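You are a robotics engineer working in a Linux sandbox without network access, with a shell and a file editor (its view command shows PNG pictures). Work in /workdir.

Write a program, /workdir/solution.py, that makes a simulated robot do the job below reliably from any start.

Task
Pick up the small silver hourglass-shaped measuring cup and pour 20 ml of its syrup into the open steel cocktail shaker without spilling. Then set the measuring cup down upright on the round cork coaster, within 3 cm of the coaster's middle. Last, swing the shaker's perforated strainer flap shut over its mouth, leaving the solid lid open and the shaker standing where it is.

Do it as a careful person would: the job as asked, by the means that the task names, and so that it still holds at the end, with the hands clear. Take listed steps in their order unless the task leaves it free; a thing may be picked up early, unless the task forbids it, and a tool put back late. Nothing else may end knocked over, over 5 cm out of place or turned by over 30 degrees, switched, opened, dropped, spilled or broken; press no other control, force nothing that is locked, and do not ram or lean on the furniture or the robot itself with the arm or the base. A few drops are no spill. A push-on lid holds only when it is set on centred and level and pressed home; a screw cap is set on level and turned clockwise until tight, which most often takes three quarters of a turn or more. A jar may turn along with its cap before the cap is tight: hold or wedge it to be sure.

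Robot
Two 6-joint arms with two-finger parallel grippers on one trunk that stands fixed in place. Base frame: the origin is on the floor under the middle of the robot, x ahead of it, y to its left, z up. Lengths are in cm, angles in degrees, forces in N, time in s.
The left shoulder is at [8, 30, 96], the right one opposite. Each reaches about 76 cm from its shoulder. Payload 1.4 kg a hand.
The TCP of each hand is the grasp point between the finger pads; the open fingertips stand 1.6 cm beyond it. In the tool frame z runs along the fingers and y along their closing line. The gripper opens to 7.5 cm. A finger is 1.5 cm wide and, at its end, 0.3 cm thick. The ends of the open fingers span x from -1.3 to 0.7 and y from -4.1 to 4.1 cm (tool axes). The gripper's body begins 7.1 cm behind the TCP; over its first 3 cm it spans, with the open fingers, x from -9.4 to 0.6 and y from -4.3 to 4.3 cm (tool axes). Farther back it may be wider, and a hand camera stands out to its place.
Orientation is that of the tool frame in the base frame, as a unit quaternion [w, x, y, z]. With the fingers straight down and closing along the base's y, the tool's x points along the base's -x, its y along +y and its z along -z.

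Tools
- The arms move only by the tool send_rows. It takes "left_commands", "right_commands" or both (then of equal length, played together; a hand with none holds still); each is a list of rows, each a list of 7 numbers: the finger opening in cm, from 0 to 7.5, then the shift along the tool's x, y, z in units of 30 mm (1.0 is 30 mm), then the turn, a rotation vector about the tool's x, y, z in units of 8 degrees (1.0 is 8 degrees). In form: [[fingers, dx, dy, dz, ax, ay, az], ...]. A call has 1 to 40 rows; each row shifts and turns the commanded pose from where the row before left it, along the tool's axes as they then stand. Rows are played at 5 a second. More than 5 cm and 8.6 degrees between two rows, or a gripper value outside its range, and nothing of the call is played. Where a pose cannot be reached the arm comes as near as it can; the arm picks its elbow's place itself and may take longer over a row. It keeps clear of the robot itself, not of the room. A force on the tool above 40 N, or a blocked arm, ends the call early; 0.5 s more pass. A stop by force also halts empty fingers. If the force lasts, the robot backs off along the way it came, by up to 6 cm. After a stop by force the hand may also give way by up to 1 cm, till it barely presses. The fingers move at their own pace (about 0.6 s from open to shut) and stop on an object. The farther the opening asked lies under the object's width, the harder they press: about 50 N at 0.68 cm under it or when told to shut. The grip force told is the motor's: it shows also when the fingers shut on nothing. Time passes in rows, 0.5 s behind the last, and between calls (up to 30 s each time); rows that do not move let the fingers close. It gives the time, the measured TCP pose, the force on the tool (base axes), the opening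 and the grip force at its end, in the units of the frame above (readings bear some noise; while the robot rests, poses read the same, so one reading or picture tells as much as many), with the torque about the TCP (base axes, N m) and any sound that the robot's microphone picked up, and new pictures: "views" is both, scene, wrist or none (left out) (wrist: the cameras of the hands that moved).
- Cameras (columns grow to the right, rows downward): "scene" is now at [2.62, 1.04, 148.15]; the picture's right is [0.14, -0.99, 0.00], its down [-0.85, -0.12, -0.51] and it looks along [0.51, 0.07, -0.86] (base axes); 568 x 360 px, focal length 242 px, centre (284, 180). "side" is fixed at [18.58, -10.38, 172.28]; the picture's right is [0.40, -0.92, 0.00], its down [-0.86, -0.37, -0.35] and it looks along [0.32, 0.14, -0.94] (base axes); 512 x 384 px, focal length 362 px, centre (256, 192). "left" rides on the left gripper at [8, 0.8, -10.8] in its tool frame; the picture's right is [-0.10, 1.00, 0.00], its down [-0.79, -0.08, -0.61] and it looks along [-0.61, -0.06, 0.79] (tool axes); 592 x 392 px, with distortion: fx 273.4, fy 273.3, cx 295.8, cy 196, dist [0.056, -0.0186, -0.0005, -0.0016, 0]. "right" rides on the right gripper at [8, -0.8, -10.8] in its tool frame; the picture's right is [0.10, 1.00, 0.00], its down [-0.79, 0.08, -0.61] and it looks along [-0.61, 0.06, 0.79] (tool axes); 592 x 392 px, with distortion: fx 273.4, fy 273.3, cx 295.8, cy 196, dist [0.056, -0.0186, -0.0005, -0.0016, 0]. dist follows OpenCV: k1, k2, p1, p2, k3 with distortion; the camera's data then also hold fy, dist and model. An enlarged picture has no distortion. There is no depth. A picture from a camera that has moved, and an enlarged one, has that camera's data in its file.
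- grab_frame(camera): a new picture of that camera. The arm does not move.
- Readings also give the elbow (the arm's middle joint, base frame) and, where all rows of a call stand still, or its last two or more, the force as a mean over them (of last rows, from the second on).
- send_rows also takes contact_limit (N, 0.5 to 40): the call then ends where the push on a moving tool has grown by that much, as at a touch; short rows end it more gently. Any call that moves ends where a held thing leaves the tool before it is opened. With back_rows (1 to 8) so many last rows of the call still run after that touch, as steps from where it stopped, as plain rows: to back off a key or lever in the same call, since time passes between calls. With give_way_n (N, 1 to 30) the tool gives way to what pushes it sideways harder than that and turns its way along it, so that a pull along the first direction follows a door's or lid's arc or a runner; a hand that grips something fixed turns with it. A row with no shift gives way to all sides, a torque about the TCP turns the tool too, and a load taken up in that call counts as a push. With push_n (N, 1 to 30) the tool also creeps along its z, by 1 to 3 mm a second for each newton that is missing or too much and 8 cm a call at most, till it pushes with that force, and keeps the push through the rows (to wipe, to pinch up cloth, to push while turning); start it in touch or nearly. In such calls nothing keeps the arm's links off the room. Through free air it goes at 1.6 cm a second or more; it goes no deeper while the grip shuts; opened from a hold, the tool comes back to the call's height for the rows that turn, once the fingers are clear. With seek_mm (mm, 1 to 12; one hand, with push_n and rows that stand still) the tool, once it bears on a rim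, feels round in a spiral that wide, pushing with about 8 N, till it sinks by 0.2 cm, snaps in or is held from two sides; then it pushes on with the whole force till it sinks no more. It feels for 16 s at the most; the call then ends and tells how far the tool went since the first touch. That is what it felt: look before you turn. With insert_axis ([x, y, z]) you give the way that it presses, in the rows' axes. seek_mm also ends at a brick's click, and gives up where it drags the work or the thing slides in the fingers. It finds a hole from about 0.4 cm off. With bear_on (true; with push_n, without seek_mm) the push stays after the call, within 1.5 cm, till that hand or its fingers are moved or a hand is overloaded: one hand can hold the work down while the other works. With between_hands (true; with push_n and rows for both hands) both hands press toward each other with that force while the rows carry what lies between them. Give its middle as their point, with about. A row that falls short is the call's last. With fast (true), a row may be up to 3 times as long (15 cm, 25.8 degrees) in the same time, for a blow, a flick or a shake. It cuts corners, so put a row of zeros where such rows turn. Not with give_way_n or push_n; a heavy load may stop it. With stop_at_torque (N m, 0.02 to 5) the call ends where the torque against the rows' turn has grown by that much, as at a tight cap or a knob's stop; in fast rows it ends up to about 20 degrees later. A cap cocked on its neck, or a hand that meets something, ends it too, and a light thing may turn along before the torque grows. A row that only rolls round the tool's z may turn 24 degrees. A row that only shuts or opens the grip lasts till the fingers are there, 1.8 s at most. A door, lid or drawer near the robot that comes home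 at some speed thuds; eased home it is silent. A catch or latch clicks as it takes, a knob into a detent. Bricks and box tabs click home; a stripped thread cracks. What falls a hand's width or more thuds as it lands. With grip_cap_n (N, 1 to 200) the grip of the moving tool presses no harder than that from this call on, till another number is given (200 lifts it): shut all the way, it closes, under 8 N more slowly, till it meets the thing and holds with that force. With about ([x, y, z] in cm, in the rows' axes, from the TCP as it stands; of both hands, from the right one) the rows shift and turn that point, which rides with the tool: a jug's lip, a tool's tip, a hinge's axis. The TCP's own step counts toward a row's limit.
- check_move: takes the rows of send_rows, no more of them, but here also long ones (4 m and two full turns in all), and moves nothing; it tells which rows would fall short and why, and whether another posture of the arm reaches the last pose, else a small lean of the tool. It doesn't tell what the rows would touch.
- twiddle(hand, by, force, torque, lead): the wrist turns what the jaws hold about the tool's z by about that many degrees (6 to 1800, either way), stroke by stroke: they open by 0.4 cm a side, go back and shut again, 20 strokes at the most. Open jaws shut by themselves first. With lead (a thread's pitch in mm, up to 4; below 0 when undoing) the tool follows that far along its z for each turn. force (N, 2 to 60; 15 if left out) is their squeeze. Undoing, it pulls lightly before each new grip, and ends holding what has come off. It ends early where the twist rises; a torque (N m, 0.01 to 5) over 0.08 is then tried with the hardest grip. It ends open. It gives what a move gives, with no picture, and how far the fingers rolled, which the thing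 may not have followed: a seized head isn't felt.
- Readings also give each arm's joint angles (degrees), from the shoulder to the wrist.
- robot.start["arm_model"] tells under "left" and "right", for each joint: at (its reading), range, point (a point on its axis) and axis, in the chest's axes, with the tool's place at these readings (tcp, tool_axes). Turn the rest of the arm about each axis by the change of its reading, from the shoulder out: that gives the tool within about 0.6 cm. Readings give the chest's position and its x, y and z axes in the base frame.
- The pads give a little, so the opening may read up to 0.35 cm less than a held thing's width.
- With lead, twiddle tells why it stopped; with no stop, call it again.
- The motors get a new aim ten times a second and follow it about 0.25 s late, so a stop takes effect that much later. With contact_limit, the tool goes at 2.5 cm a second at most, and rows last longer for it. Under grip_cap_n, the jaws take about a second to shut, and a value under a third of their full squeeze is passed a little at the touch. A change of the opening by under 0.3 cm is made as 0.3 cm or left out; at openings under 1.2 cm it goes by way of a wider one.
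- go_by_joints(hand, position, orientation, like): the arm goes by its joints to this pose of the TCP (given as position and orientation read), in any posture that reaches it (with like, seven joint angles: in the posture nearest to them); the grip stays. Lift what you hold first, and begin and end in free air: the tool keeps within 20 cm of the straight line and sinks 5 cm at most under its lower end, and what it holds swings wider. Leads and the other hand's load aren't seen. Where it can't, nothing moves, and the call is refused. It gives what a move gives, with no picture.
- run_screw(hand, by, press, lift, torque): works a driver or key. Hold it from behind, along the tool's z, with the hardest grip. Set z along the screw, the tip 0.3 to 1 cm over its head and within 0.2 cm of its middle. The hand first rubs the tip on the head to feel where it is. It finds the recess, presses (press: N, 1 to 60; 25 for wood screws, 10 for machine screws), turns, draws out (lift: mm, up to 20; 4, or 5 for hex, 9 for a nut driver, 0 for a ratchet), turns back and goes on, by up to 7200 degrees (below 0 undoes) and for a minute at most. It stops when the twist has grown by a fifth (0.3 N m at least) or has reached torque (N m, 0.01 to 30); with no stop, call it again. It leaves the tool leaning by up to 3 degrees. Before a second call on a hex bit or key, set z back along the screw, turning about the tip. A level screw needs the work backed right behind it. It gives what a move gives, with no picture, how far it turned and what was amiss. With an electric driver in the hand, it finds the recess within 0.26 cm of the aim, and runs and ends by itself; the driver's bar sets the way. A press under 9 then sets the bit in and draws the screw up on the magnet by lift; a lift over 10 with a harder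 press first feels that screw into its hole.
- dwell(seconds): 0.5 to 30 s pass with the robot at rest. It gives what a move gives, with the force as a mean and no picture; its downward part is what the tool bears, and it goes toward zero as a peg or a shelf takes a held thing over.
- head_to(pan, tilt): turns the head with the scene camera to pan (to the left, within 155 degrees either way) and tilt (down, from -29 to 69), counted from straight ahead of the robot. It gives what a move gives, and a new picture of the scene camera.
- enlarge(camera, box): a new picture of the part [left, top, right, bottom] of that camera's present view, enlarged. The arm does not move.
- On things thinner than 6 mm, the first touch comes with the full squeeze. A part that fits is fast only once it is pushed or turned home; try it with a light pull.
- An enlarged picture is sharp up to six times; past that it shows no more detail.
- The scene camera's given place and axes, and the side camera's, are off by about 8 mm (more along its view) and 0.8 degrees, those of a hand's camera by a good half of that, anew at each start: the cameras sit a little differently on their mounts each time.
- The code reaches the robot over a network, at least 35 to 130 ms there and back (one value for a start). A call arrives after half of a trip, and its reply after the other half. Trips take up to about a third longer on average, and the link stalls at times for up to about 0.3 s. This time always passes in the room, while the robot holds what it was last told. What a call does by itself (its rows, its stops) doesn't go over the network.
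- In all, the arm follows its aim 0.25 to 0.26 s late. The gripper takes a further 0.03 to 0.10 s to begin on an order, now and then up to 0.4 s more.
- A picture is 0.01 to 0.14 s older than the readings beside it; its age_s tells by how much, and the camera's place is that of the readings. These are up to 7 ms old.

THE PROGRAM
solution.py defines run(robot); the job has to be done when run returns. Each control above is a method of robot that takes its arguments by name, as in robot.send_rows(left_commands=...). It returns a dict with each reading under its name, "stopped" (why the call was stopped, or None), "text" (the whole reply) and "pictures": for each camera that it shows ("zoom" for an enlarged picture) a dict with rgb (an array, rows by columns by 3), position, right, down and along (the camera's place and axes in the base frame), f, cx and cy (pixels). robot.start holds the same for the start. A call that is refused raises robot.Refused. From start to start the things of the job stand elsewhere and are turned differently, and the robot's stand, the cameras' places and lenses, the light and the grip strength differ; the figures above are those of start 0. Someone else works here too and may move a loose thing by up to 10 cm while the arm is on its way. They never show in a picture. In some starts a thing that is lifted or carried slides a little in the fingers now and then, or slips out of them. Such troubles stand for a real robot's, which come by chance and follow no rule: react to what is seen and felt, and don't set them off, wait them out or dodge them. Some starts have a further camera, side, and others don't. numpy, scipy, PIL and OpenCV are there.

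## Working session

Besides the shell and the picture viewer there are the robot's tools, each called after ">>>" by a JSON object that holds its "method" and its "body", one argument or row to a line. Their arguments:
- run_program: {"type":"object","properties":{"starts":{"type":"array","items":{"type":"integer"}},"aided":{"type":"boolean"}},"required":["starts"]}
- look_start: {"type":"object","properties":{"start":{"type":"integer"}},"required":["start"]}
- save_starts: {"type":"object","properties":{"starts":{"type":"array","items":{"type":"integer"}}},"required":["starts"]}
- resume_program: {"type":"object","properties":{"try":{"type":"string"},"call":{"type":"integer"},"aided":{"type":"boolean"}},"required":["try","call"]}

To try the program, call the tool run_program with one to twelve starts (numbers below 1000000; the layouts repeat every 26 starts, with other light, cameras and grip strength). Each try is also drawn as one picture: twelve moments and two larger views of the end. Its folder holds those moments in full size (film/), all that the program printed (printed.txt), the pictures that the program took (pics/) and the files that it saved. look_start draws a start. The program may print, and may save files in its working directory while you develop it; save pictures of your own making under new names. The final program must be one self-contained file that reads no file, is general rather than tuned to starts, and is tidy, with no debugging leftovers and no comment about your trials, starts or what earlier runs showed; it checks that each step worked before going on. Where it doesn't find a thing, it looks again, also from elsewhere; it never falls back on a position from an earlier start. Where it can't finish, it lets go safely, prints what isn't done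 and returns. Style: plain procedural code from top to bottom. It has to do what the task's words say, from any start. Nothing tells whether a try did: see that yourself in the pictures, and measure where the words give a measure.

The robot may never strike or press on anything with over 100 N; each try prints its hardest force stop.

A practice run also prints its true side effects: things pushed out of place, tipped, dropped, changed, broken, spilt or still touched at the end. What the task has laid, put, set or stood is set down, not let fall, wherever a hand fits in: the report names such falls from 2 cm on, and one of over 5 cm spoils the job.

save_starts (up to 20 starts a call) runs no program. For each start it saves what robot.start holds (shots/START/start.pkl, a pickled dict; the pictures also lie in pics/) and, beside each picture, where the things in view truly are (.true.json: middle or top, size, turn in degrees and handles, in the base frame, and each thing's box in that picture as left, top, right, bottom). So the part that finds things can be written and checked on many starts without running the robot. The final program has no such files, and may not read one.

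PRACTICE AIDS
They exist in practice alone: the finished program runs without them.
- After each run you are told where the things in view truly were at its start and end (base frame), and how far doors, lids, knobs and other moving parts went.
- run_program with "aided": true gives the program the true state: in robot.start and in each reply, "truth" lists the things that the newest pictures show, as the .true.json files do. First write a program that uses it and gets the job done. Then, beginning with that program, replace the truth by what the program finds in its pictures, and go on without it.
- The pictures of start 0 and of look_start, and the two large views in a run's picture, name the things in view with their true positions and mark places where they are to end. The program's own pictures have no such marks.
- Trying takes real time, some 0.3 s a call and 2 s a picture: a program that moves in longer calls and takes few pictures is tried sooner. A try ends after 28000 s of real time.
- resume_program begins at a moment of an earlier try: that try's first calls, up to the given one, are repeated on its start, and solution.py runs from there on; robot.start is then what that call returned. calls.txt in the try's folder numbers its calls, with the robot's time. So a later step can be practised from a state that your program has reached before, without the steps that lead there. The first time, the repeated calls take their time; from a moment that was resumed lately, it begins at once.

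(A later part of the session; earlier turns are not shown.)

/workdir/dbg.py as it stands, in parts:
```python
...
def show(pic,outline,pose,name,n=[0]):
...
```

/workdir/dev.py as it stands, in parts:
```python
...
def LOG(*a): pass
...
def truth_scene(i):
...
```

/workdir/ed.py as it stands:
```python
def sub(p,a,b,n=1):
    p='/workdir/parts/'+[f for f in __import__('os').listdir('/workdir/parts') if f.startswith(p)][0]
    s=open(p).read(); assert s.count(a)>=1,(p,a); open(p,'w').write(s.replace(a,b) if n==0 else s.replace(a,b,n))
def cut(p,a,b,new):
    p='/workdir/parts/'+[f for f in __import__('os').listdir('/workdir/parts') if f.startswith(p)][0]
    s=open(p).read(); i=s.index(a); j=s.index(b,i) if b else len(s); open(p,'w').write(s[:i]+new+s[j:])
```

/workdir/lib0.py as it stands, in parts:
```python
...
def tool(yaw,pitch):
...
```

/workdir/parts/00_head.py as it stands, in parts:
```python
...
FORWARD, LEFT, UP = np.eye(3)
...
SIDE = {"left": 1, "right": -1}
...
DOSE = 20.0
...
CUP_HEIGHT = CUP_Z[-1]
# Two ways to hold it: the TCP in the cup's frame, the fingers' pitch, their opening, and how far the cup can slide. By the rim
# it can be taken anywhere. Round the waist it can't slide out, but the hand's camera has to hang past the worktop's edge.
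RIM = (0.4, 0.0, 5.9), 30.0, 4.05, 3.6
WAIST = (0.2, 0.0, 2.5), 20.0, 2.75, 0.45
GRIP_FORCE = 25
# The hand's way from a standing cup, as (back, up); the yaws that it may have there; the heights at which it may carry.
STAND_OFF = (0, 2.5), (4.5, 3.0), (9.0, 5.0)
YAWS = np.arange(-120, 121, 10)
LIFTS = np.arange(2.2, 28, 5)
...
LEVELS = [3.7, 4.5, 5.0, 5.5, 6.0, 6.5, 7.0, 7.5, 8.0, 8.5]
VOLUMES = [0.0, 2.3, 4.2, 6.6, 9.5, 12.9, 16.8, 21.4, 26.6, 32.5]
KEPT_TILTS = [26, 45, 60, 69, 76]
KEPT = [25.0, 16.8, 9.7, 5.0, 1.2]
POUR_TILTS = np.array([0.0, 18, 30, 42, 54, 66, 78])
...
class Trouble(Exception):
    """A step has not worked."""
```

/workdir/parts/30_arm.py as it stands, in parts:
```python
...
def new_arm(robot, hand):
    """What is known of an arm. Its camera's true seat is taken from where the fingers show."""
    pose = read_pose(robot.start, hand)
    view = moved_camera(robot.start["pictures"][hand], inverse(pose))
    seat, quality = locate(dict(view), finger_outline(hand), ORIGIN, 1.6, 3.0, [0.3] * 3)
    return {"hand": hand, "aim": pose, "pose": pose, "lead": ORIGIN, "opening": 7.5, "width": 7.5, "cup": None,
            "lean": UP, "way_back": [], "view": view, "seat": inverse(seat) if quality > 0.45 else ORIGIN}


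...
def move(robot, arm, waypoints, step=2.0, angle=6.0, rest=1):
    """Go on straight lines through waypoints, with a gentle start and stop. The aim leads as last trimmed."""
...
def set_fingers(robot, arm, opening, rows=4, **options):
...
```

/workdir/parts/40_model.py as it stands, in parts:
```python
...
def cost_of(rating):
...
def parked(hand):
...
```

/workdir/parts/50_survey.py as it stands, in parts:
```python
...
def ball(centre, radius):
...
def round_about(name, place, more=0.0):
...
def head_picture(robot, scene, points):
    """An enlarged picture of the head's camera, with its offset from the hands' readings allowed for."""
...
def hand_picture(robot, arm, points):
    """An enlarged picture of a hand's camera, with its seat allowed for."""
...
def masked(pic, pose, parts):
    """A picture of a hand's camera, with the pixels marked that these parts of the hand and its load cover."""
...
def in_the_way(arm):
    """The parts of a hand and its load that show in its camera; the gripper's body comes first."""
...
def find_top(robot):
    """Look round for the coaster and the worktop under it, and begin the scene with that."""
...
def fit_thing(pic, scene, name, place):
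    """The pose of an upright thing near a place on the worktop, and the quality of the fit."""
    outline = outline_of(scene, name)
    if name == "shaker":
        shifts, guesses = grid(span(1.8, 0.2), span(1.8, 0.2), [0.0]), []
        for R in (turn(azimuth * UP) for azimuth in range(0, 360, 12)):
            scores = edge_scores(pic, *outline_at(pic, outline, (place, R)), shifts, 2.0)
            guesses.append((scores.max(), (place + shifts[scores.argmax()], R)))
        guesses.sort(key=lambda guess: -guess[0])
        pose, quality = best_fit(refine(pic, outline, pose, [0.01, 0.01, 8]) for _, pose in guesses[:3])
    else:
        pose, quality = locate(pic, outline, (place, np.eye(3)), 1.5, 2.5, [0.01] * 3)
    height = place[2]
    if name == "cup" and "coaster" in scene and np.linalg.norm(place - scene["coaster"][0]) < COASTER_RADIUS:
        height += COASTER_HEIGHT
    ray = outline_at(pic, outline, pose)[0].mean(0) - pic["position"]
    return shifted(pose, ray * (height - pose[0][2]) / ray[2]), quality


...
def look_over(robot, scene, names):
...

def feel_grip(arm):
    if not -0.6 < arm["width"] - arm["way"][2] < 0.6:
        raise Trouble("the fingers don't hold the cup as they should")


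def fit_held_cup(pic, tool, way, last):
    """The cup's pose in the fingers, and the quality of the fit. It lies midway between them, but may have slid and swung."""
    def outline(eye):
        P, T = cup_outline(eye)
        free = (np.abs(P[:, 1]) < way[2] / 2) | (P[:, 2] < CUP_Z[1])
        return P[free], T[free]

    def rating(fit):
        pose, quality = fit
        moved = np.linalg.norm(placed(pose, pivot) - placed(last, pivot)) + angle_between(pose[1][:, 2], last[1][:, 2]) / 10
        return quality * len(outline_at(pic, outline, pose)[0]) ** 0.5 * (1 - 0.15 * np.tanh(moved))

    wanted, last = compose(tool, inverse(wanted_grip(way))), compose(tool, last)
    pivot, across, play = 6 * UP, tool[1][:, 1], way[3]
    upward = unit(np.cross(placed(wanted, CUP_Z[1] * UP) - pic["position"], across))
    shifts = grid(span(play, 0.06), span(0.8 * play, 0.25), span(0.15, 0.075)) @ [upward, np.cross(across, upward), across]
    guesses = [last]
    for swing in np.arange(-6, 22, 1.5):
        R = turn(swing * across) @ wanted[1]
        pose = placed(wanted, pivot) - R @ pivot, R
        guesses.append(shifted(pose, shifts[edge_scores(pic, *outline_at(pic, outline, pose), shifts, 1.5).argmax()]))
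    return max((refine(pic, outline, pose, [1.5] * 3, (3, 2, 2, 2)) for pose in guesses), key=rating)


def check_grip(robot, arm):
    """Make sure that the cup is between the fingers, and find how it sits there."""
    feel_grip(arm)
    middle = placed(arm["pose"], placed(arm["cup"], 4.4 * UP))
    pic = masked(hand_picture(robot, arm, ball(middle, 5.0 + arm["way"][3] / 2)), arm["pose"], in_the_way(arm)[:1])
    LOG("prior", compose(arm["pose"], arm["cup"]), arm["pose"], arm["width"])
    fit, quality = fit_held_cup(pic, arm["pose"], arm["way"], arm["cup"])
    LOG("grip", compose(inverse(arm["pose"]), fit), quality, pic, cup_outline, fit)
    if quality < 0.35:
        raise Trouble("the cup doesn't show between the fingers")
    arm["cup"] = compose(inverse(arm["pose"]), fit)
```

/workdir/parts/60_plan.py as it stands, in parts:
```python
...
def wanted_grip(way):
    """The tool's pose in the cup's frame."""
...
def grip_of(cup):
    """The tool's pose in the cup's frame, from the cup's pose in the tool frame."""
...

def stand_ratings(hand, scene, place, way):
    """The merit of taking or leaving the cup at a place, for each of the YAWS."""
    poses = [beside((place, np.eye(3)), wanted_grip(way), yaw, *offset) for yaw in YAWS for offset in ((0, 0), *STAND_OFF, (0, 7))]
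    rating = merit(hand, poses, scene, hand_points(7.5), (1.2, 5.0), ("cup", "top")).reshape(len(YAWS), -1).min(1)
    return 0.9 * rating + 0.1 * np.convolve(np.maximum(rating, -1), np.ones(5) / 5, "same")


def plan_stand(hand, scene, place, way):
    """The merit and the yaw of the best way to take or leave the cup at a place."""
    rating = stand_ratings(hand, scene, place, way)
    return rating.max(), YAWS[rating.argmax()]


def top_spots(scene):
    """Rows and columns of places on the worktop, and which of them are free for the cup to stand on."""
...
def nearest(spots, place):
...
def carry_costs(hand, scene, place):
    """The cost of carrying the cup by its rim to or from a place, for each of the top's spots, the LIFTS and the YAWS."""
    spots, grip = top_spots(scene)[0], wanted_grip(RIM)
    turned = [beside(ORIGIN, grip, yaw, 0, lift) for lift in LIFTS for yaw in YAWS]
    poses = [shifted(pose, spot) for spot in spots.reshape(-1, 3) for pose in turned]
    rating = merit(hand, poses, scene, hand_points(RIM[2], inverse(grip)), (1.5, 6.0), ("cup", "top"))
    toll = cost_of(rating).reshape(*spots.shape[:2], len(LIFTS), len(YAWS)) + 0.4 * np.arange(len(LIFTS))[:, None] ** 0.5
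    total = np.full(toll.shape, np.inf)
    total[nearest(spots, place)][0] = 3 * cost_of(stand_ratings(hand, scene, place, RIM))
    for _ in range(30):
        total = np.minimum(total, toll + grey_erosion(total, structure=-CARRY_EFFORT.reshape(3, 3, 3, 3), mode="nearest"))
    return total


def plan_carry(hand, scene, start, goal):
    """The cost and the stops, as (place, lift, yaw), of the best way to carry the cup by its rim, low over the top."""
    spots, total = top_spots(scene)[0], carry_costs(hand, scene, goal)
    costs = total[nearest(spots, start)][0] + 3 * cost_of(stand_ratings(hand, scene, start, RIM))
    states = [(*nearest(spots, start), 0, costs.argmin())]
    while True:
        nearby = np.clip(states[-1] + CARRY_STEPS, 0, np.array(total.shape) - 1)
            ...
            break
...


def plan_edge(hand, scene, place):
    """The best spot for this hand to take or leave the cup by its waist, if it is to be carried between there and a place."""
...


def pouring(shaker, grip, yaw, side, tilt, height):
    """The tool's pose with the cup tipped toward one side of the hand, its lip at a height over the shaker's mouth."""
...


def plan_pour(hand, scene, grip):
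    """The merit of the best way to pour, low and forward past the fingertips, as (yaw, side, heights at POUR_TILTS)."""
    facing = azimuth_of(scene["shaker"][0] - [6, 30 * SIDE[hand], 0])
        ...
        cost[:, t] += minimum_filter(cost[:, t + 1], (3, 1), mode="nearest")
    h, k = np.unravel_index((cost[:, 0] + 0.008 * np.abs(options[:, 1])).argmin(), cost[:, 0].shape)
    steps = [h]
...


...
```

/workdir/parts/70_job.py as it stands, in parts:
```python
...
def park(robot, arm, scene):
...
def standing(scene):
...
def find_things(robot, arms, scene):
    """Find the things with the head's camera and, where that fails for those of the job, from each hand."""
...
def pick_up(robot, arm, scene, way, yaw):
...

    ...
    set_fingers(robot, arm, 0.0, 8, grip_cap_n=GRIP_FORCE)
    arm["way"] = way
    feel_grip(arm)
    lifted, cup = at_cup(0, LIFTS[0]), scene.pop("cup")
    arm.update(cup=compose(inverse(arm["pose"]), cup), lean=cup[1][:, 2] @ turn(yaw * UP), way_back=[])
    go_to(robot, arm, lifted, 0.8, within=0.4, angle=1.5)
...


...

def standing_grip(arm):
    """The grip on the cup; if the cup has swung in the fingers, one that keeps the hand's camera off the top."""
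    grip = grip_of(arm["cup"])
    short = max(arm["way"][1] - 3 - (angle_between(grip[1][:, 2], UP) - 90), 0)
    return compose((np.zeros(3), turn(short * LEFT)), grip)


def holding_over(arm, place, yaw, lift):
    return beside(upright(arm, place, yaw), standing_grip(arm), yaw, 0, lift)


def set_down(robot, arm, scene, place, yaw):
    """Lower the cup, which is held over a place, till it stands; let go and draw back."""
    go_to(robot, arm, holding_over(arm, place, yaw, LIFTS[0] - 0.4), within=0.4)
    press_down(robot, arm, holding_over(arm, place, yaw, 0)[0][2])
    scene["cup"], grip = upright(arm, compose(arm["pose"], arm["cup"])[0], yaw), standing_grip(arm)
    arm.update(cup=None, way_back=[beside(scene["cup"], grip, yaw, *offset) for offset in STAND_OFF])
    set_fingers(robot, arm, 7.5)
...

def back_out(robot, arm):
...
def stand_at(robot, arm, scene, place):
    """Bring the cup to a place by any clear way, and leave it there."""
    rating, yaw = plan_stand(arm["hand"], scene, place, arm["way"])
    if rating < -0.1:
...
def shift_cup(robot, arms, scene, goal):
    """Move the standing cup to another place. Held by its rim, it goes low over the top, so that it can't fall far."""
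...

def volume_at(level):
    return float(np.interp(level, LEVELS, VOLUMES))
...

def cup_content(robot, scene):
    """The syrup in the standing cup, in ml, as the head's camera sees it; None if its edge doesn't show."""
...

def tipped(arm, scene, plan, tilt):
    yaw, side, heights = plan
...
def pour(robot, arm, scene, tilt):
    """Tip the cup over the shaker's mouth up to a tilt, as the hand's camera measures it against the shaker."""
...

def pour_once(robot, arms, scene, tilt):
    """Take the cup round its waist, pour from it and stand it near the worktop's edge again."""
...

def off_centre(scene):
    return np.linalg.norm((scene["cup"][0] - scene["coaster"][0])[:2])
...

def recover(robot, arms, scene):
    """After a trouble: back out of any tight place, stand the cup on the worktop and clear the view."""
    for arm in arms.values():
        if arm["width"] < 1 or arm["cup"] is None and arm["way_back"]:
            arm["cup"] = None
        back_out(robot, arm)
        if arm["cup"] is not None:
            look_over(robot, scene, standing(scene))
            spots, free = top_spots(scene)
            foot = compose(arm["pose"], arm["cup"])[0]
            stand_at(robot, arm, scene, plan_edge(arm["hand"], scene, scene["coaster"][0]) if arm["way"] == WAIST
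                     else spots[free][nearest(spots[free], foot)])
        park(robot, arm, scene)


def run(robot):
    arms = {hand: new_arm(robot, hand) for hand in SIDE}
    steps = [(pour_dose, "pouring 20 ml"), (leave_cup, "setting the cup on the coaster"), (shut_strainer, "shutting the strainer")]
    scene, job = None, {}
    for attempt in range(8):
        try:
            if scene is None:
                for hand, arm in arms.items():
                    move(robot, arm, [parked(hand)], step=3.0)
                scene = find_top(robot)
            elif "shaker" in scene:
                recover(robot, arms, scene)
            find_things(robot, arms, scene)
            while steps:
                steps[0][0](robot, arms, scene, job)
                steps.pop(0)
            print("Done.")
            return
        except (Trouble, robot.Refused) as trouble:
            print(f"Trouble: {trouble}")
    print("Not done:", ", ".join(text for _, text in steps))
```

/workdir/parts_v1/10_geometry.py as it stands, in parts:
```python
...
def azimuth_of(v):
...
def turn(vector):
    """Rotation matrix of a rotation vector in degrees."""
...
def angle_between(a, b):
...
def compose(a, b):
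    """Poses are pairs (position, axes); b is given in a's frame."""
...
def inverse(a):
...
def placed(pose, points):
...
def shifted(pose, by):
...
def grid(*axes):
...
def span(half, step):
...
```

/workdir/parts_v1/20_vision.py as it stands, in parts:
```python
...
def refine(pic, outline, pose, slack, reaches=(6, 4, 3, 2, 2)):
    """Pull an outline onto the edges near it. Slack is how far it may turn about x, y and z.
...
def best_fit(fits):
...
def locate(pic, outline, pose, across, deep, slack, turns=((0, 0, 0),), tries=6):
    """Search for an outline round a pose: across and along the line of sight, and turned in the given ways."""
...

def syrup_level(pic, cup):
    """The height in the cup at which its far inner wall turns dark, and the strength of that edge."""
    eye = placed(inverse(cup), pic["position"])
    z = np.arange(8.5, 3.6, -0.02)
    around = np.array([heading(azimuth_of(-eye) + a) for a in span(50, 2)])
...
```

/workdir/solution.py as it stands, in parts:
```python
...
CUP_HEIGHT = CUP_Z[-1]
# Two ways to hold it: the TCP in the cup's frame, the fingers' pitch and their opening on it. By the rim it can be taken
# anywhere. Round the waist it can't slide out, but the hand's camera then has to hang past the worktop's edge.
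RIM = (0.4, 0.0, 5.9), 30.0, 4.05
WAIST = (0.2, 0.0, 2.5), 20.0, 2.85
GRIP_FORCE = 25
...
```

```bash
cd /workdir && kill -- -$(cat /tmp/bash_jobs.1000/788364f71989/pid); python3 - <<'E'
from ed import *
sub('00',''' the fingers' pitch, their opening, and how far the cup can slide. By the rim
# it can be taken anywhere. Round the waist it can't slide out, but the hand's camera has to hang past the worktop's edge.
RIM = (0.4, 0.0, 5.9), 30.0, 4.05, 3.6
WAIST = (0.2, 0.0, 2.5), 20.0, 2.75, 0.45''',''' the fingers' pitch and their opening on it. By the rim it can be taken
# anywhere. Round the waist it can't slide out, but the hand's camera then has to hang past the worktop's edge.
RIM = (0.4, 0.0, 5.9), 30.0, 4.05
WAIST = (0.2, 0.0, 2.5), 20.0, 2.65''')
sub('50','pivot, across, play = 6 * UP, tool[1][:, 1], way[3]','pivot, across = 2 * UP, tool[1][:, 1]')
sub('50','grid(span(play, 0.06), span(0.8 * play, 0.25), span(0.15, 0.075))','grid(span(0.45, 0.06), span(0.4, 0.2), span(0.15, 0.075))')
sub('50','''    return max((refine(pic, outline, pose, [1.5] * 3, (3, 2, 2, 2)) for pose in guesses), key=rating)''','''    fit = max((refine(pic, outline, pose, [1.5] * 3, (3, 2, 2, 2)) for pose in guesses), key=rating)
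    if way == RIM and fit[1] < 0.58:
        fit = best_fit([fit, locate(pic, outline, last, 3.0, 2.0, [5] * 3, span(12, 6)[:, None] * across)])
    return fit''')
sub('50','5.0 + arm["way"][3] / 2','6.0')
E
export OMP_NUM_THREADS=1; timeout 500 python3 t30-r.py runs/023_start{3,1,13,9} | sed -E 's/ +/ /g; s/waist //; s/\| free.*q//; s/pitch//; s/roll//' | paste - - 
```

```text
runs/023_start3	07 w 3.97 [2.51 0.28 0.85]  31.3  -0.8 q 0.57  0.51 4.0s
08 w 3.97 [2.52 0.26 0.83]  28.8  -0.7 q 0.57  0.57 4.4s	09 w 3.97 [2.52 0.28 0.84]  29.6  -1.6 q 0.53  0.52 5.3s
10 w 3.95 [2.52 0.29 0.84]  29.2  -1.6 q 0.58  0.47 4.5s	11 w 3.95 [2.5 0.23 0.76]  27.8  -1.5 q 0.59  0.51 4.5s
15 w 2.74 [-0.69 0.06 -0.8 ]  18.8  -0.3 q 0.66  0.66 0.6s	16 w 2.74 [-0.71 0.03 -0.78]  18.7  -0.3 q 0.73  0.72 0.6s
18 w 2.74 [-0.75 0.03 -0.73]  18.8  0.0 q 0.71  0.70 0.6s	19 w 2.74 [-0.81 0.07 -0.65]  17.4  -0.3 q 0.66  0.66 0.7s
21 w 2.74 [-0.78 0.05 -0.69]  17.6  -0.1 q 0.69  0.70 0.6s	23 w 2.74 [-0.75 0.06 -0.75]  17.1  -0.5 q 0.74  0.74 0.6s
25 w 2.74 [-0.72 0.07 -0.74]  17.6  -0.6 q 0.68  0.68 0.6s	27 w 2.72 [-0.73 0.08 -0.69]  17.2  -0.4 q 0.64  0.63 0.6s
28 w 2.72 [-0.78 -0. -0.67]  18.4  0.1 q 0.64  0.64 0.6s	35 w 3.94 [ 2.72 -0.09 0.89]  31.1  0.2 q 0.59  0.59 0.6s
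36 w 3.94 [ 2.77 -0.05 0.87]  30.2  0.2 q 0.62  0.62 0.6s	37 w 3.94 [ 2.76 -0.07 0.89]  31.1  0.3 q 0.65  0.65 0.6s
38 w 3.94 [ 2.74 -0.04 0.88]  31.0  0.0 q 0.62  0.62 0.6s	runs/023_start1
07 w 2.79 [-0.81 -0.03 -0.51]  21.1  -0.8 q 0.67  0.67 0.5s	08 w 2.67 [-0.63 -0.01 -0.42]  16.5  -0.0 q 0.66  0.66 0.7s
10 w 2.58 [-0.5 0.02 -0.46]  13.3  -0.2 q 0.70  0.70 0.6s	11 w 2.46 [-0.32 0.02 -0.39]  8.8  -0.2 q 0.61  0.61 0.6s
13 w 2.46 [-0.42 -0.01 -0.06]  7.6  0.1 q 0.61  0.61 0.6s	15 w 2.46 [-0.29 0. -0.2 ]  8.4  -0.3 q 0.65  0.65 0.6s
17 w 2.46 [-0.37 -0.01 -0.18]  8.5  -0.6 q 0.67  0.65 0.5s	19 w 2.46 [-0.37 -0.02 -0.08]  7.3  0.2 q 0.64  0.64 0.6s
20 w 2.43 [-0.27 -0. -0.2 ]  3.7  -0.5 q 0.70  0.70 0.6s	27 w 4.05 [2.8 0.13 0.64]  31.2  0.1 q 0.75  0.75 0.6s
28 w 3.99 [4.27 0.47 1.98]  33.9  -2.7 q 0.71  0.18 4.2s	29 w 3.96 [4.35 0.78 2.25]  27.0  -4.1 q 0.65  0.27 6.6s
33 w 3.9 [ 2.15 -0.15 0.76]  34.3  0.9 q 0.52  0.52 4.3s	34 w 3.9 [ 2.19 -0.17 0.71]  33.5  1.9 q 0.61  0.54 0.8s
35 w 3.9 [ 2.16 -0.17 0.73]  32.6  2.2 q 0.65  0.56 0.8s	36 w 3.9 [ 2.17 -0.17 0.72]  32.1  2.4 q 0.60  0.52 0.9s
37 w 3.9 [ 2.16 -0.17 0.73]  32.0  2.7 q 0.65  0.53 1.0s	38 w 3.9 [ 2.16 -0.19 0.74]  31.8  2.9 q 0.64  0.54 0.9s
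39 w 3.9 [ 2.19 -0.21 0.72]  31.7  2.8 q 0.61  0.52 0.8s	runs/023_start13
07 w 4.03 [ 2.36 -0.22 0.72]  31.9  0.9 q 0.67  0.67 0.6s	08 w 4.03 [ 2.4 -0.21 0.73]  32.0  0.8 q 0.69  0.69 0.6s
12 w 2.7 [-0.74 0.01 -0.4 ]  18.5  0.3 q 0.60  0.60 0.6s	13 w 2.41 [-0.35 -0. -0.02]  5.4  -0.4 q 0.74  0.74 0.6s
15 w 2.41 [-0.34 -0. -0.19]  6.2  -0.4 q 0.74  0.74 0.6s	16 w 2.41 [-0.29 0.06 -0.24]  6.3  -0.5 q 0.69  0.67 0.6s
18 w 2.41 [-0.31 0.03 -0.17]  7.1  -0.5 q 0.67  0.67 0.6s	20 w 2.41 [-0.38 -0.03 0.03]  5.8  0.1 q 0.68  0.68 0.6s
22 w 2.41 [-0.36 0.03 0.05]  5.8  0.1 q 0.68  0.65 0.6s	24 w 2.39 [-0.38 0.02 0.01]  5.8  0.0 q 0.71  0.70 0.6s
25 w 2.39 [-0.37 -0.01 0.07]  5.8  -0.5 q 0.67  0.67 0.6s	32 w 3.91 [ 2.45 -0.1 0.84]  30.2  0.1 q 0.71  0.71 0.6s
33 w 3.91 [ 2.52 -0.14 0.78]  31.0  0.2 q 0.68  0.68 0.6s	34 w 3.91 [ 2.51 -0.17 0.79]  30.2  0.2 q 0.68  0.69 0.6s
35 w 3.91 [ 2.49 -0.19 0.79]  30.2  0.2 q 0.67  0.70 0.7s	36 w 3.88 [ 2.44 -0.48 0.63]  30.1  3.2 q 0.68  0.27 4.3s
runs/023_start9	07 w 3.9 [2.5 0.08 0.71]  31.4  -0.8 q 0.61  0.61 0.6s
08 w 3.9 [2.5 0.09 0.74]  32.2  -0.7 q 0.62  0.63 0.7s	09 w 3.9 [2.5 0.1 0.72]  31.7  -0.9 q 0.62  0.61 0.7s
10 w 3.9 [2.5 0.09 0.72]  31.4  -0.8 q 0.64  0.65 0.6s	11 w 3.9 [2.51 0.08 0.69]  31.2  -0.8 q 0.65  0.65 0.6s
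12 w 3.9 [2.47 0.06 0.71]  31.0  -0.8 q 0.67  0.69 0.6s	16 w 2.78 [-0.81 -0.03 -0.44]  23.0  0.1 q 0.60  0.60 0.6s
17 w 2.78 [-0.81 -0.07 -0.48]  23.7  0.3 q 0.57  0.55 0.6s	19 w 2.78 [-0.8 -0.02 -0.54]  23.6  0.2 q 0.48  0.48 0.7s
20 w 2.78 [-0.81 -0.04 -0.48]  22.6  0.3 q 0.62  0.62 0.6s	22 w 2.78 [-0.78 -0.05 -0.5 ]  22.9  0.2 q 0.59  0.59 0.6s
24 w 2.78 [-0.81 -0.05 -0.43]  21.8  0.5 q 0.62  0.62 0.6s	26 w 2.75 [-0.83 -0.08 -0.32]  21.4  0.3 q 0.61  0.61 0.6s
28 w 2.75 [-0.78 -0.03 -0.45]  21.5  1.0 q 0.66  0.64 0.6s	29 w 2.75 [-0.81 -0.04 -0.4 ]  21.3  1.1 q 0.67  0.65 0.6s
36 w 3.9 [ 2.56 -0. 0.8 ]  30.3  -0.5 q 0.65  0.65 0.7s	37 w 3.9 [2.6 0.03 0.82]  30.4  -0.4 q 0.63  0.63 0.8s
38 w 3.9 [ 2.57 -0. 0.81]  31.3  -0.1 q 0.62  0.62 0.7s	39 w 3.9 [2.56 0.01 0.82]  31.4  -0.5 q 0.58  0.57 4.7s
40 w 3.9 [2.59 0.01 0.77]  31.6  -0.6 q 0.64  0.64 0.6s	41 w 3.9 [2.54 0.02 0.83]  31.5  -0.5 q 0.59  0.58 0.6s
42 w 3.9 [2.57 0.01 0.78]  31.5  0.2 q 0.61  0.61 0.6s	43 w 3.9 [2.57 0.01 0.78]  30.4  -0.5 q 0.62  0.62 0.6s
44 w 3.9 [2.56 0.04 0.79]  28.8  -0.2 q 0.63  0.63 0.6s	45 w 3.9 [ 2.62 -0.05 0.82]  31.5  -0.1 q 0.64  0.64 0.6s
46 w 3.9 [ 2.57 -0.01 0.77]  31.5  0.2 q 0.69  0.69 0.6s	bash: kill: (-5646) - No such process
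```

```bash
cd /workdir && python3 - <<'E'
from ed import *
sub('50','np.arange(-6, 22, 1.5)','np.arange(-6, 27, 1.5)')
cut('50','def feel_grip','def fit_held_cup','')
cut('50','def check_grip',None,'''def check_grip(robot, arm):
    """Make sure that the cup is between the fingers, and find how it sits there."""
    if arm["width"] < LOST_WIDTH:
        raise Trouble("the cup has slipped out")
    middle = placed(arm["pose"], placed(arm["cup"], 4.4 * UP))
    pic = masked(hand_picture(robot, arm, ball(middle, 6.0)), arm["pose"], in_the_way(arm)[:1])
    LOG("prior", compose(arm["pose"], arm["cup"]), arm["pose"], arm["width"])
    fit, quality = fit_held_cup(pic, arm["pose"], arm["way"], arm["cup"])
    LOG("grip", compose(inverse(arm["pose"]), fit), quality, pic, cup_outline, fit)
    stirred, arm["held_width"] = abs(arm["width"] - arm["held_width"]) > 0.08, arm["width"]
    if quality > 0.42:
        arm["cup"] = compose(inverse(arm["pose"]), fit)
    elif stirred:
        raise Trouble("the cup has shifted in the fingers and doesn't show")


''')
sub('00','GRIP_FORCE = 25\n','GRIP_FORCE = 25\nLOST_WIDTH = 1.2\n')
sub('70','''    arm["way"] = way
    feel_grip(arm)
''','''    if abs(arm["width"] - way[2]) > 0.5:
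        set_fingers(robot, arm, 7.5)
        raise Trouble("the fingers haven't closed on the cup as they should")
''')
sub('70','''lean=cup[1][:, 2] @ turn(yaw * UP), way_back=[])''','''way=way, held_width=arm["width"], lean=cup[1][:, 2] @ turn(yaw * UP),
               way_back=[])''')
sub('30','''            "lean": UP, "way_back": []''','''            "way_back": []''')
cut('70','def standing_grip','def holding_over','''def standing_grip(arm):
    """The grip on the cup. If it has swung in the fingers, it may lean a little to keep the hand's camera up."""
    grip = grip_of(arm["cup"])
    short = np.clip(arm["way"][1] - 3 - (angle_between(grip[1][:, 2], UP) - 90), 0, 7)
    return compose((np.zeros(3), turn(short * LEFT)), grip)


''')
sub('60','def stand_ratings(hand, scene, place, way):','def stand_ratings(hand, scene, place, grip):')
sub('60','wanted_grip(way), yaw, *offset)','grip, yaw, *offset)')
sub('60','''def plan_stand(hand, scene, place, way):''','''def plan_stand(hand, scene, place, grip):''')
sub('60','stand_ratings(hand, scene, place, way)','stand_ratings(hand, scene, place, grip)')
sub('60','stand_ratings(hand, scene, place, RIM)','stand_ratings(hand, scene, place, grip)')
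sub('60','stand_ratings(hand, scene, start, RIM)','stand_ratings(hand, scene, start, wanted_grip(RIM))')
cut('60','def plan_edge','def pouring','''def plan_edge(hand, scene, grip, place):
    """The best spot for a hand to take or leave the cup by its waist, if it is to be carried between there and a place."""
    spots, free = top_spots(scene)
    carrying, options = {other: carry_costs(other, scene, place)[:, :, 0] for other in SIDE}, []
    for index in map(tuple, np.argwhere(free)):
        rating = plan_stand(hand, scene, spots[index], grip)[0]
        if rating > -0.1:
            onward = [carrying[other][index] + 3 * cost_of(stand_ratings(other, scene, spots[index], wanted_grip(RIM))) for other in SIDE]
            options.append((6 * cost_of(rating) + np.min(onward), index))
    if not options:
        raise Trouble("there is no room for the cup near the worktop's edge")
    LOG("edge", min(options)[0], placed(inverse(scene["top"]), spots[min(options)[1]]))
    return spots[min(options)[1]]


''')
sub('60','+ 0.008 * np.abs(options[:, 1])','+ 0.006 * np.abs(np.abs(options[:, 1]) - 90)')
sub('60','low and forward past the fingertips,','low and to the side,')
sub('70','plan_stand(arm["hand"], scene, place, arm["way"])','plan_stand(arm["hand"], scene, place, standing_grip(arm))')
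cut('70','def cup_content','def tipped','''def cup_content(robot, scene, most):
    """The syrup in the standing cup, in ml and no more than given, as the head's camera sees it; None if it doesn't show."""
    volumes, cup = [], scene["cup"]
    for _ in range(3):
        pic = head_picture(robot, scene, round_about("cup", cup[0]))
        cup, quality = locate(pic, cup_outline, cup, 0.5, 0.5, [0.5, 0.5, 0.01])
        level, strength = syrup_level(pic, cup, np.interp(most, VOLUMES, LEVELS))
        LOG("level", level, strength, quality, pic, cup_outline, cup)
        if quality > 0.4 and strength > 0.2:
            volumes.append(np.interp(level, LEVELS, VOLUMES))
    return np.median(volumes) if volumes else None


''')
cut('70','def volume_at','def cup_content','')
sub('20','def syrup_level(pic, cup):','def syrup_level(pic, cup, highest):')
sub('20','np.arange(8.5, 3.6, -0.02)','np.arange(highest, 3.6, -0.02)')
cut('70','def pour_once','def off_centre','''def stand_at_edge(robot, arm, scene):
    stand_at(robot, arm, scene, plan_edge(arm["hand"], scene, standing_grip(arm), scene["coaster"][0]))


def take_by_waist(robot, arms, scene):
    """Pick the cup up with a hand that can pour from it, after moving it near the worktop's edge if need be."""
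    grip = wanted_grip(WAIST)
    hand = max(SIDE, key=lambda hand: min(plan_pour(hand, scene, grip)[0], 0.1) + 0.01 * SIDE[hand])
    if plan_stand(hand, scene, scene["cup"][0], grip)[0] < 0.2:
        shift_cup(robot, arms, scene, plan_edge(hand, scene, grip, scene["cup"][0]))
    rating, yaw = plan_stand(hand, scene, scene["cup"][0], grip)
    LOG("waist", hand, rating, yaw)
    if rating < -0.1:
        raise Trouble("the cup's waist is out of reach")
    pick_up(robot, arms[hand], scene, WAIST, yaw)
    return arms[hand]


def pour_dose(robot, arms, scene, job):
    """Pour till the cup has lost the dose. Each further pour tips it farther, by what is still missing."""
    for _ in range(4):
        content = cup_content(robot, scene, job["keep"] + 7 if "aim" in job else VOLUMES[-1])
        LOG("content", content, job)
        if content is None and "aim" not in job:
            shift_cup(robot, arms, scene, plan_edge("left", scene, wanted_grip(WAIST), scene["cup"][0]))
            continue
        if content is None or content < job.setdefault("keep", content - DOSE) + 1.5:
            return
        aim = job["aim"] - 0.8 * (content - job["keep"]) if "aim" in job else job["keep"]
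        arm = take_by_waist(robot, arms, scene)
        pour(robot, arm, scene, np.interp(aim, KEPT, KEPT_TILTS))
        job["aim"] = aim
        stand_at_edge(robot, arm, scene)
        find_things(robot, arms, scene)
    raise Trouble("the dose isn't reached")


''')
sub('00','KEPT_TILTS = [26, 45, 60, 69, 76]\nKEPT = [25.0, 16.8, 9.7, 5.0, 1.2]','KEPT = [0.0, 1.2, 5.0, 9.7, 16.8]\nKEPT_TILTS = [84, 76, 69, 60, 45]')
sub('70','''    set_down(robot, arm, scene, place, yaw)


def cup_content''','''    set_down(robot, arm, scene, place, yaw)
    find_things(robot, arms, scene)


def cup_content''')
sub('70','''scene["coaster"][0])
            find_things(robot, arms, scene)
''','''scene["coaster"][0])
''')
cut('70','def recover',None,'''def recover(robot, arms, scene):
    """After a trouble: back out of any tight place, stand the cup on the worktop and clear the view."""
    for arm in arms.values():
        if arm["cup"] is not None and arm["width"] < LOST_WIDTH:
            arm.update(cup=None, way_back=arm["way_back"] or [shifted(arm["pose"], 6 * UP)])
        back_out(robot, arm)
        if arm["cup"] is not None:
            look_over(robot, scene, standing(scene))
            if arm["way"] == WAIST:
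                stand_at_edge(robot, arm, scene)
            else:
                spots, free = top_spots(scene)
                place, yaw = spots[free][nearest(spots[free], placed(arm["pose"], arm["cup"][0]))], azimuth_of(arm["pose"][1][:, 2])
                move(robot, arm, [shifted(arm["pose"], LIFTS[0] * UP)], step=0.8)
                set_down(robot, arm, scene, place, yaw)
        park(robot, arm, scene)


def run(robot):
    arms = {hand: new_arm(robot, hand) for hand in SIDE}
    steps = [(pour_dose, "pouring 20 ml"), (leave_cup, "setting the cup on the coaster"), (shut_strainer, "shutting the strainer")]
    scene, job = None, {}
    for attempts_left in range(10, -1, -1):
        try:
            if scene is None:
                for hand, arm in arms.items():
                    move(robot, arm, [parked(hand)], step=3.0)
                scene = find_top(robot)
            elif "shaker" in scene:
                recover(robot, arms, scene)
            if attempts_left < 2:
                break
            find_things(robot, arms, scene)
            while steps:
                steps[0][0](robot, arms, scene, job)
                steps.pop(0)
            print("Done.")
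            return
        except (Trouble, robot.Refused) as trouble:
            print(f"Trouble: {trouble}")
            LOG("TROUBLE", trouble)
    print("Not done:", ", ".join(text for _, text in steps))
''')
E
cat > t31.py <<'E'
from dev import *
import dev
for i in map(int,sys.argv[1:]):
    sc=truth_scene(i); print(i,end=' '); sc.pop('cup')
    for sw in 0,8,15,20:
        arm=dict(cup=inverse(compose((2*UP,turn(-sw*LEFT)),shifted(wanted_grip(WAIST),-2*UP))),way=WAIST)
        r,p=plan_pour('left',sc,grip_of(arm['cup'])); print('| %d: pour %.2f s%d h%d-%d'%(sw,r,p[1],p[2][2],p[2][-2]),end=' ')
        try:
            e=plan_edge('left',sc,standing_grip(arm),sc['coaster'][0]); print(placed(inverse(sc['top']),e)[:2].round(),'%.2f'%plan_stand('left',sc,e,standing_grip(arm))[0],end=' ')
        except Trouble: print('NONE',end=' ')
    print(flush=True)
E
export OMP_NUM_THREADS=1; (python3 t31.py $(seq 0 12) > o1.txt &  python3 t31.py $(seq 13 25) > o2.txt; wait); cat o1.txt o2.txt | sed -E 's/ +/ /g'
```

```text
0 | 0: pour 0.69 s-90 h10-12 [ 0. 18.] 0.67 | 8: pour 0.88 s-75 h10-11 [ 4. 18.] 0.63 | 15: pour 0.88 s-60 h10-9 [ 4. 18.] 0.39 | 20: pour 0.86 s-60 h10-8 [ 7. 18.] 0.19 
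1 | 0: pour 0.33 s-90 h15-12 [ 0. 18.] 0.67 | 8: pour 0.61 s-90 h11-8 [ 4. 18.] 0.63 | 15: pour 0.77 s-90 h10-7 [ 4. 18.] 0.39 | 20: pour 0.91 s-90 h10-7 [ 7. 18.] 0.06 
2 | 0: pour 0.88 s-90 h10-11 [-4. 18.] 0.69 | 8: pour 0.91 s-90 h10-9 [-4. 18.] 0.48 | 15: pour 0.83 s-90 h10-7 [ 0. 18.] 0.38 | 20: pour 0.91 s-90 h10-7 [ 0. 18.] 0.02 
3 | 0: pour 0.88 s-75 h10-8 [-21. -7.] 0.36 | 8: pour 0.91 s-90 h10-9 [-7. 18.] 0.47 | 15: pour 0.71 s-90 h10-7 [-4. 18.] 0.20 | 20: pour 0.91 s-90 h10-7 [18. 18.] 0.21 
4 | 0: pour 0.88 s-75 h10-8 [ 0. 18.] 0.51 | 8: pour 0.91 s-90 h10-9 [ 0. 18.] 0.47 | 15: pour 0.72 s-90 h10-7 [ 0. 18.] 0.19 | 20: pour 0.91 s-90 h10-7 [ 0. 18.] -0.00 
5 | 0: pour 0.84 s75 h10-8 [-21. 18.] 0.21 | 8: pour 0.86 s90 h10-9 [18. 18.] 0.66 | 15: pour 0.77 s90 h10-7 [18. 18.] 0.41 | 20: pour 0.91 s90 h10-8 [18. 18.] 0.21 
6 | 0: pour 0.85 s90 h11-10 [ 0. 18.] 0.55 | 8: pour 0.82 s90 h10-8 [ 0. 18.] 0.35 | 15: pour 0.83 s90 h10-7 NONE | 20: pour 0.91 s90 h10-7 NONE 
7 | 0: pour 0.82 s90 h10-11 [-7. 18.] 0.45 | 8: pour 0.91 s90 h10-9 [-4. 18.] 0.37 | 15: pour 0.81 s90 h10-7 [ 0. 18.] 0.19 | 20: pour 0.91 s90 h10-7 [18. 18.] 0.17 
8 | 0: pour 0.81 s90 h13-13 [-4. 18.] 0.69 | 8: pour 0.76 s90 h12-12 [ 4. 18.] 0.67 | 15: pour 0.83 s90 h13-12 [ 7. 18.] 0.43 | 20: pour 0.69 s90 h13-11 [10. 18.] 0.23 
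9 | 0: pour 0.91 s-90 h10-12 [ 0. 18.] 0.67 | 8: pour 0.91 s-90 h10-12 [ 4. 18.] 0.63 | 15: pour 0.59 s-90 h10-9 [ 4. 18.] 0.39 | 20: pour 0.84 s-75 h10-7 [ 7. 18.] 0.19 
10 | 0: pour 0.86 s-90 h10-11 [-7. 18.] 0.45 | 8: pour 0.81 s-90 h10-9 [ 0. 18.] 0.45 | 15: pour 0.86 s-90 h10-7 [ 0. 18.] 0.19 | 20: pour 0.91 s-90 h10-7 [ 0. 18.] -0.00 
11 | 0: pour 0.29 s90 h15-13 [ 4. 18.] 0.87 | 8: pour 0.16 s75 h15-12 [ 4. 18.] 0.67 | 15: pour 0.42 s90 h14-13 [ 7. 18.] 0.43 | 20: pour 0.52 s75 h14-11 [ 7. 18.] 0.21 
12 | 0: pour 0.84 s-75 h10-8 [ 0. 18.] 0.57 | 8: pour 0.86 s-75 h10-7 [ 0. 18.] 0.47 | 15: pour 0.73 s90 h10-7 [ 0. 18.] 0.19 | 20: pour 0.79 s90 h10-7 [ 0. 18.] -0.00 
13 | 0: pour 0.30 s105 h15-15 [-7. 18.] 0.67 | 8: pour 0.45 s90 h14-14 [-7. 18.] 0.47 | 15: pour 0.50 s75 h14-12 [-4. 18.] 0.20 | 20: pour 0.50 s75 h14-12 [18. 18.] 0.21 
14 | 0: pour 0.82 s-75 h10-8 [ 7. 18.] 0.87 | 8: pour 0.81 s90 h10-8 [ 4. 18.] 0.63 | 15: pour 0.85 s90 h10-7 [ 4. 18.] 0.39 | 20: pour 0.91 s-90 h10-7 [10. 18.] 0.20 
15 | 0: pour 0.81 s90 h10-11 [-7. 18.] 0.70 | 8: pour 0.91 s90 h10-9 [-4. 18.] 0.66 | 15: pour 0.81 s90 h10-7 [-4. 18.] 0.39 | 20: pour 0.91 s90 h10-7 [ 0. 18.] 0.19 
16 | 0: pour 0.53 s90 h14-13 [ 0. 18.] 0.85 | 8: pour 0.72 s90 h12-12 [ 0. 18.] 0.65 | 15: pour 0.81 s90 h13-12 [ 4. 18.] 0.42 | 20: pour 0.68 s75 h10-7 [ 4. 18.] 0.19 
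17 | 0: pour 0.88 s-75 h10-8 [-7. 18.] 0.67 | 8: pour 0.81 s-90 h10-8 [ 0. 18.] 0.65 | 15: pour 0.81 s-90 h10-7 [ 0. 18.] 0.39 | 20: pour 0.91 s-90 h10-7 [ 4. 18.] 0.19 
18 | 0: pour 0.88 s75 h10-8 [-21. -10.] 0.13 | 8: pour 0.91 s90 h10-9 [-21. -10.] 0.04 | 15: pour 0.81 s90 h10-7 [-4. 18.] 0.02 | 20: pour 0.91 s90 h10-7 [18. 18.] 0.22 
19 | 0: pour 0.26 s75 h15-13 [-21. -7.] 0.36 | 8: pour 0.09 s75 h15-13 [-7. 18.] 0.47 | 15: pour -0.01 s75 h15-12 [ 0. 18.] 0.39 | 20: pour -0.10 s75 h14-12 [ 4. 18.] 0.19 
20 | 0: pour 0.54 s-75 h15-12 [ 7. 18.] 0.87 | 8: pour 0.66 s-60 h14-11 [ 4. 18.] 0.63 | 15: pour 0.63 s-60 h14-11 [ 4. 18.] 0.39 | 20: pour 0.30 s-60 h14-11 [14. 18.] 0.21 
21 | 0: pour 0.83 s90 h10-11 [-21. -4.] 0.22 | 8: pour 0.82 s90 h10-10 [-21. -4.] 0.04 | 15: pour 0.80 s90 h10-10 [-11. 18.] -0.07 | 20: pour 0.81 s90 h10-9 [18. 18.] 0.18 
22 | 0: pour 0.83 s90 h10-11 [ 0. 18.] 0.57 | 8: pour 0.91 s90 h10-10 [ 0. 18.] 0.47 | 15: pour 0.77 s90 h10-8 [ 0. 18.] 0.19 | 20: pour 0.81 s90 h10-8 [ 0. 18.] -0.00 
23 | 0: pour 0.84 s90 h10-12 [ 7. 18.] 0.87 | 8: pour 0.71 s90 h10-10 [ 4. 18.] 0.63 | 15: pour 0.91 s90 h10-9 [ 4. 18.] 0.39 | 20: pour 0.72 s90 h10-7 [14. 18.] 0.21 
24 | 0: pour 0.29 s90 h12-9 [ 3. 18.] 0.70 | 8: pour 0.71 s90 h12-9 [ 7. 18.] 0.67 | 15: pour 0.80 s90 h10-7 [ 7. 18.] 0.39 | 20: pour 0.91 s90 h10-7 [14. 17.] 0.20 
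25 | 0: pour 0.87 s-75 h10-8 [ 0. 18.] 0.67 | 8: pour 0.91 s-90 h10-9 [ 4. 18.] 0.63 | 15: pour 0.75 s-90 h10-7 [ 4. 18.] 0.39 | 20: pour 0.81 s-90 h10-7 [ 7. 18.] 0.19 
```

```bash
cd /workdir && ls && wc -l parts/*.py && cat build.sh
```

```text
__pycache__
build.sh
dbg.py
dev.py
e10.py
e11.py
e12.py
e9.py
ecommon.py
ed.py
exp_common.py
layouts.py
lib0.py
log.py
lv.py
mont.py
o1.txt
o2.txt
parts
parts_v1
pics
plan_test.py
pt2.py
runs
scenes.pkl
shaker.json
shfit.py
shots
solution.py
start0
summ.py
t1.py
t10.py
t11.py
t12.py
t13.py
t14.py
t15.py
t16.py
t17.py
t18.py
t19.py
t2.py
t20.py
t21.py
t22.py
t23.py
t24.py
t25.py
t26.py
t27.py
t28.py
t29.py
t3.py
t30-r.py
t30.py
t31.py
t4.py
t5.py
t6.py
t7.py
t8.py
tab.py
v
vis.py
x1.py
x2.py
x3.py
x4.py
x5.py
   81 parts/00_head.py
   77 parts/10_geometry.py
  308 parts/20_vision.py
   86 parts/30_arm.py
  123 parts/40_model.py
  212 parts/50_survey.py
  227 parts/60_plan.py
  333 parts/70_job.py
 1447 total
#!/bin/bash
# dev build: parts + (optional experiment files) + logging
cd /workdir; cat parts/*.py dbg.py "$@" log.py > solution.py; python3 -m py_compile solution.py && python3 -m pyflakes solution.py 2>/dev/null
```

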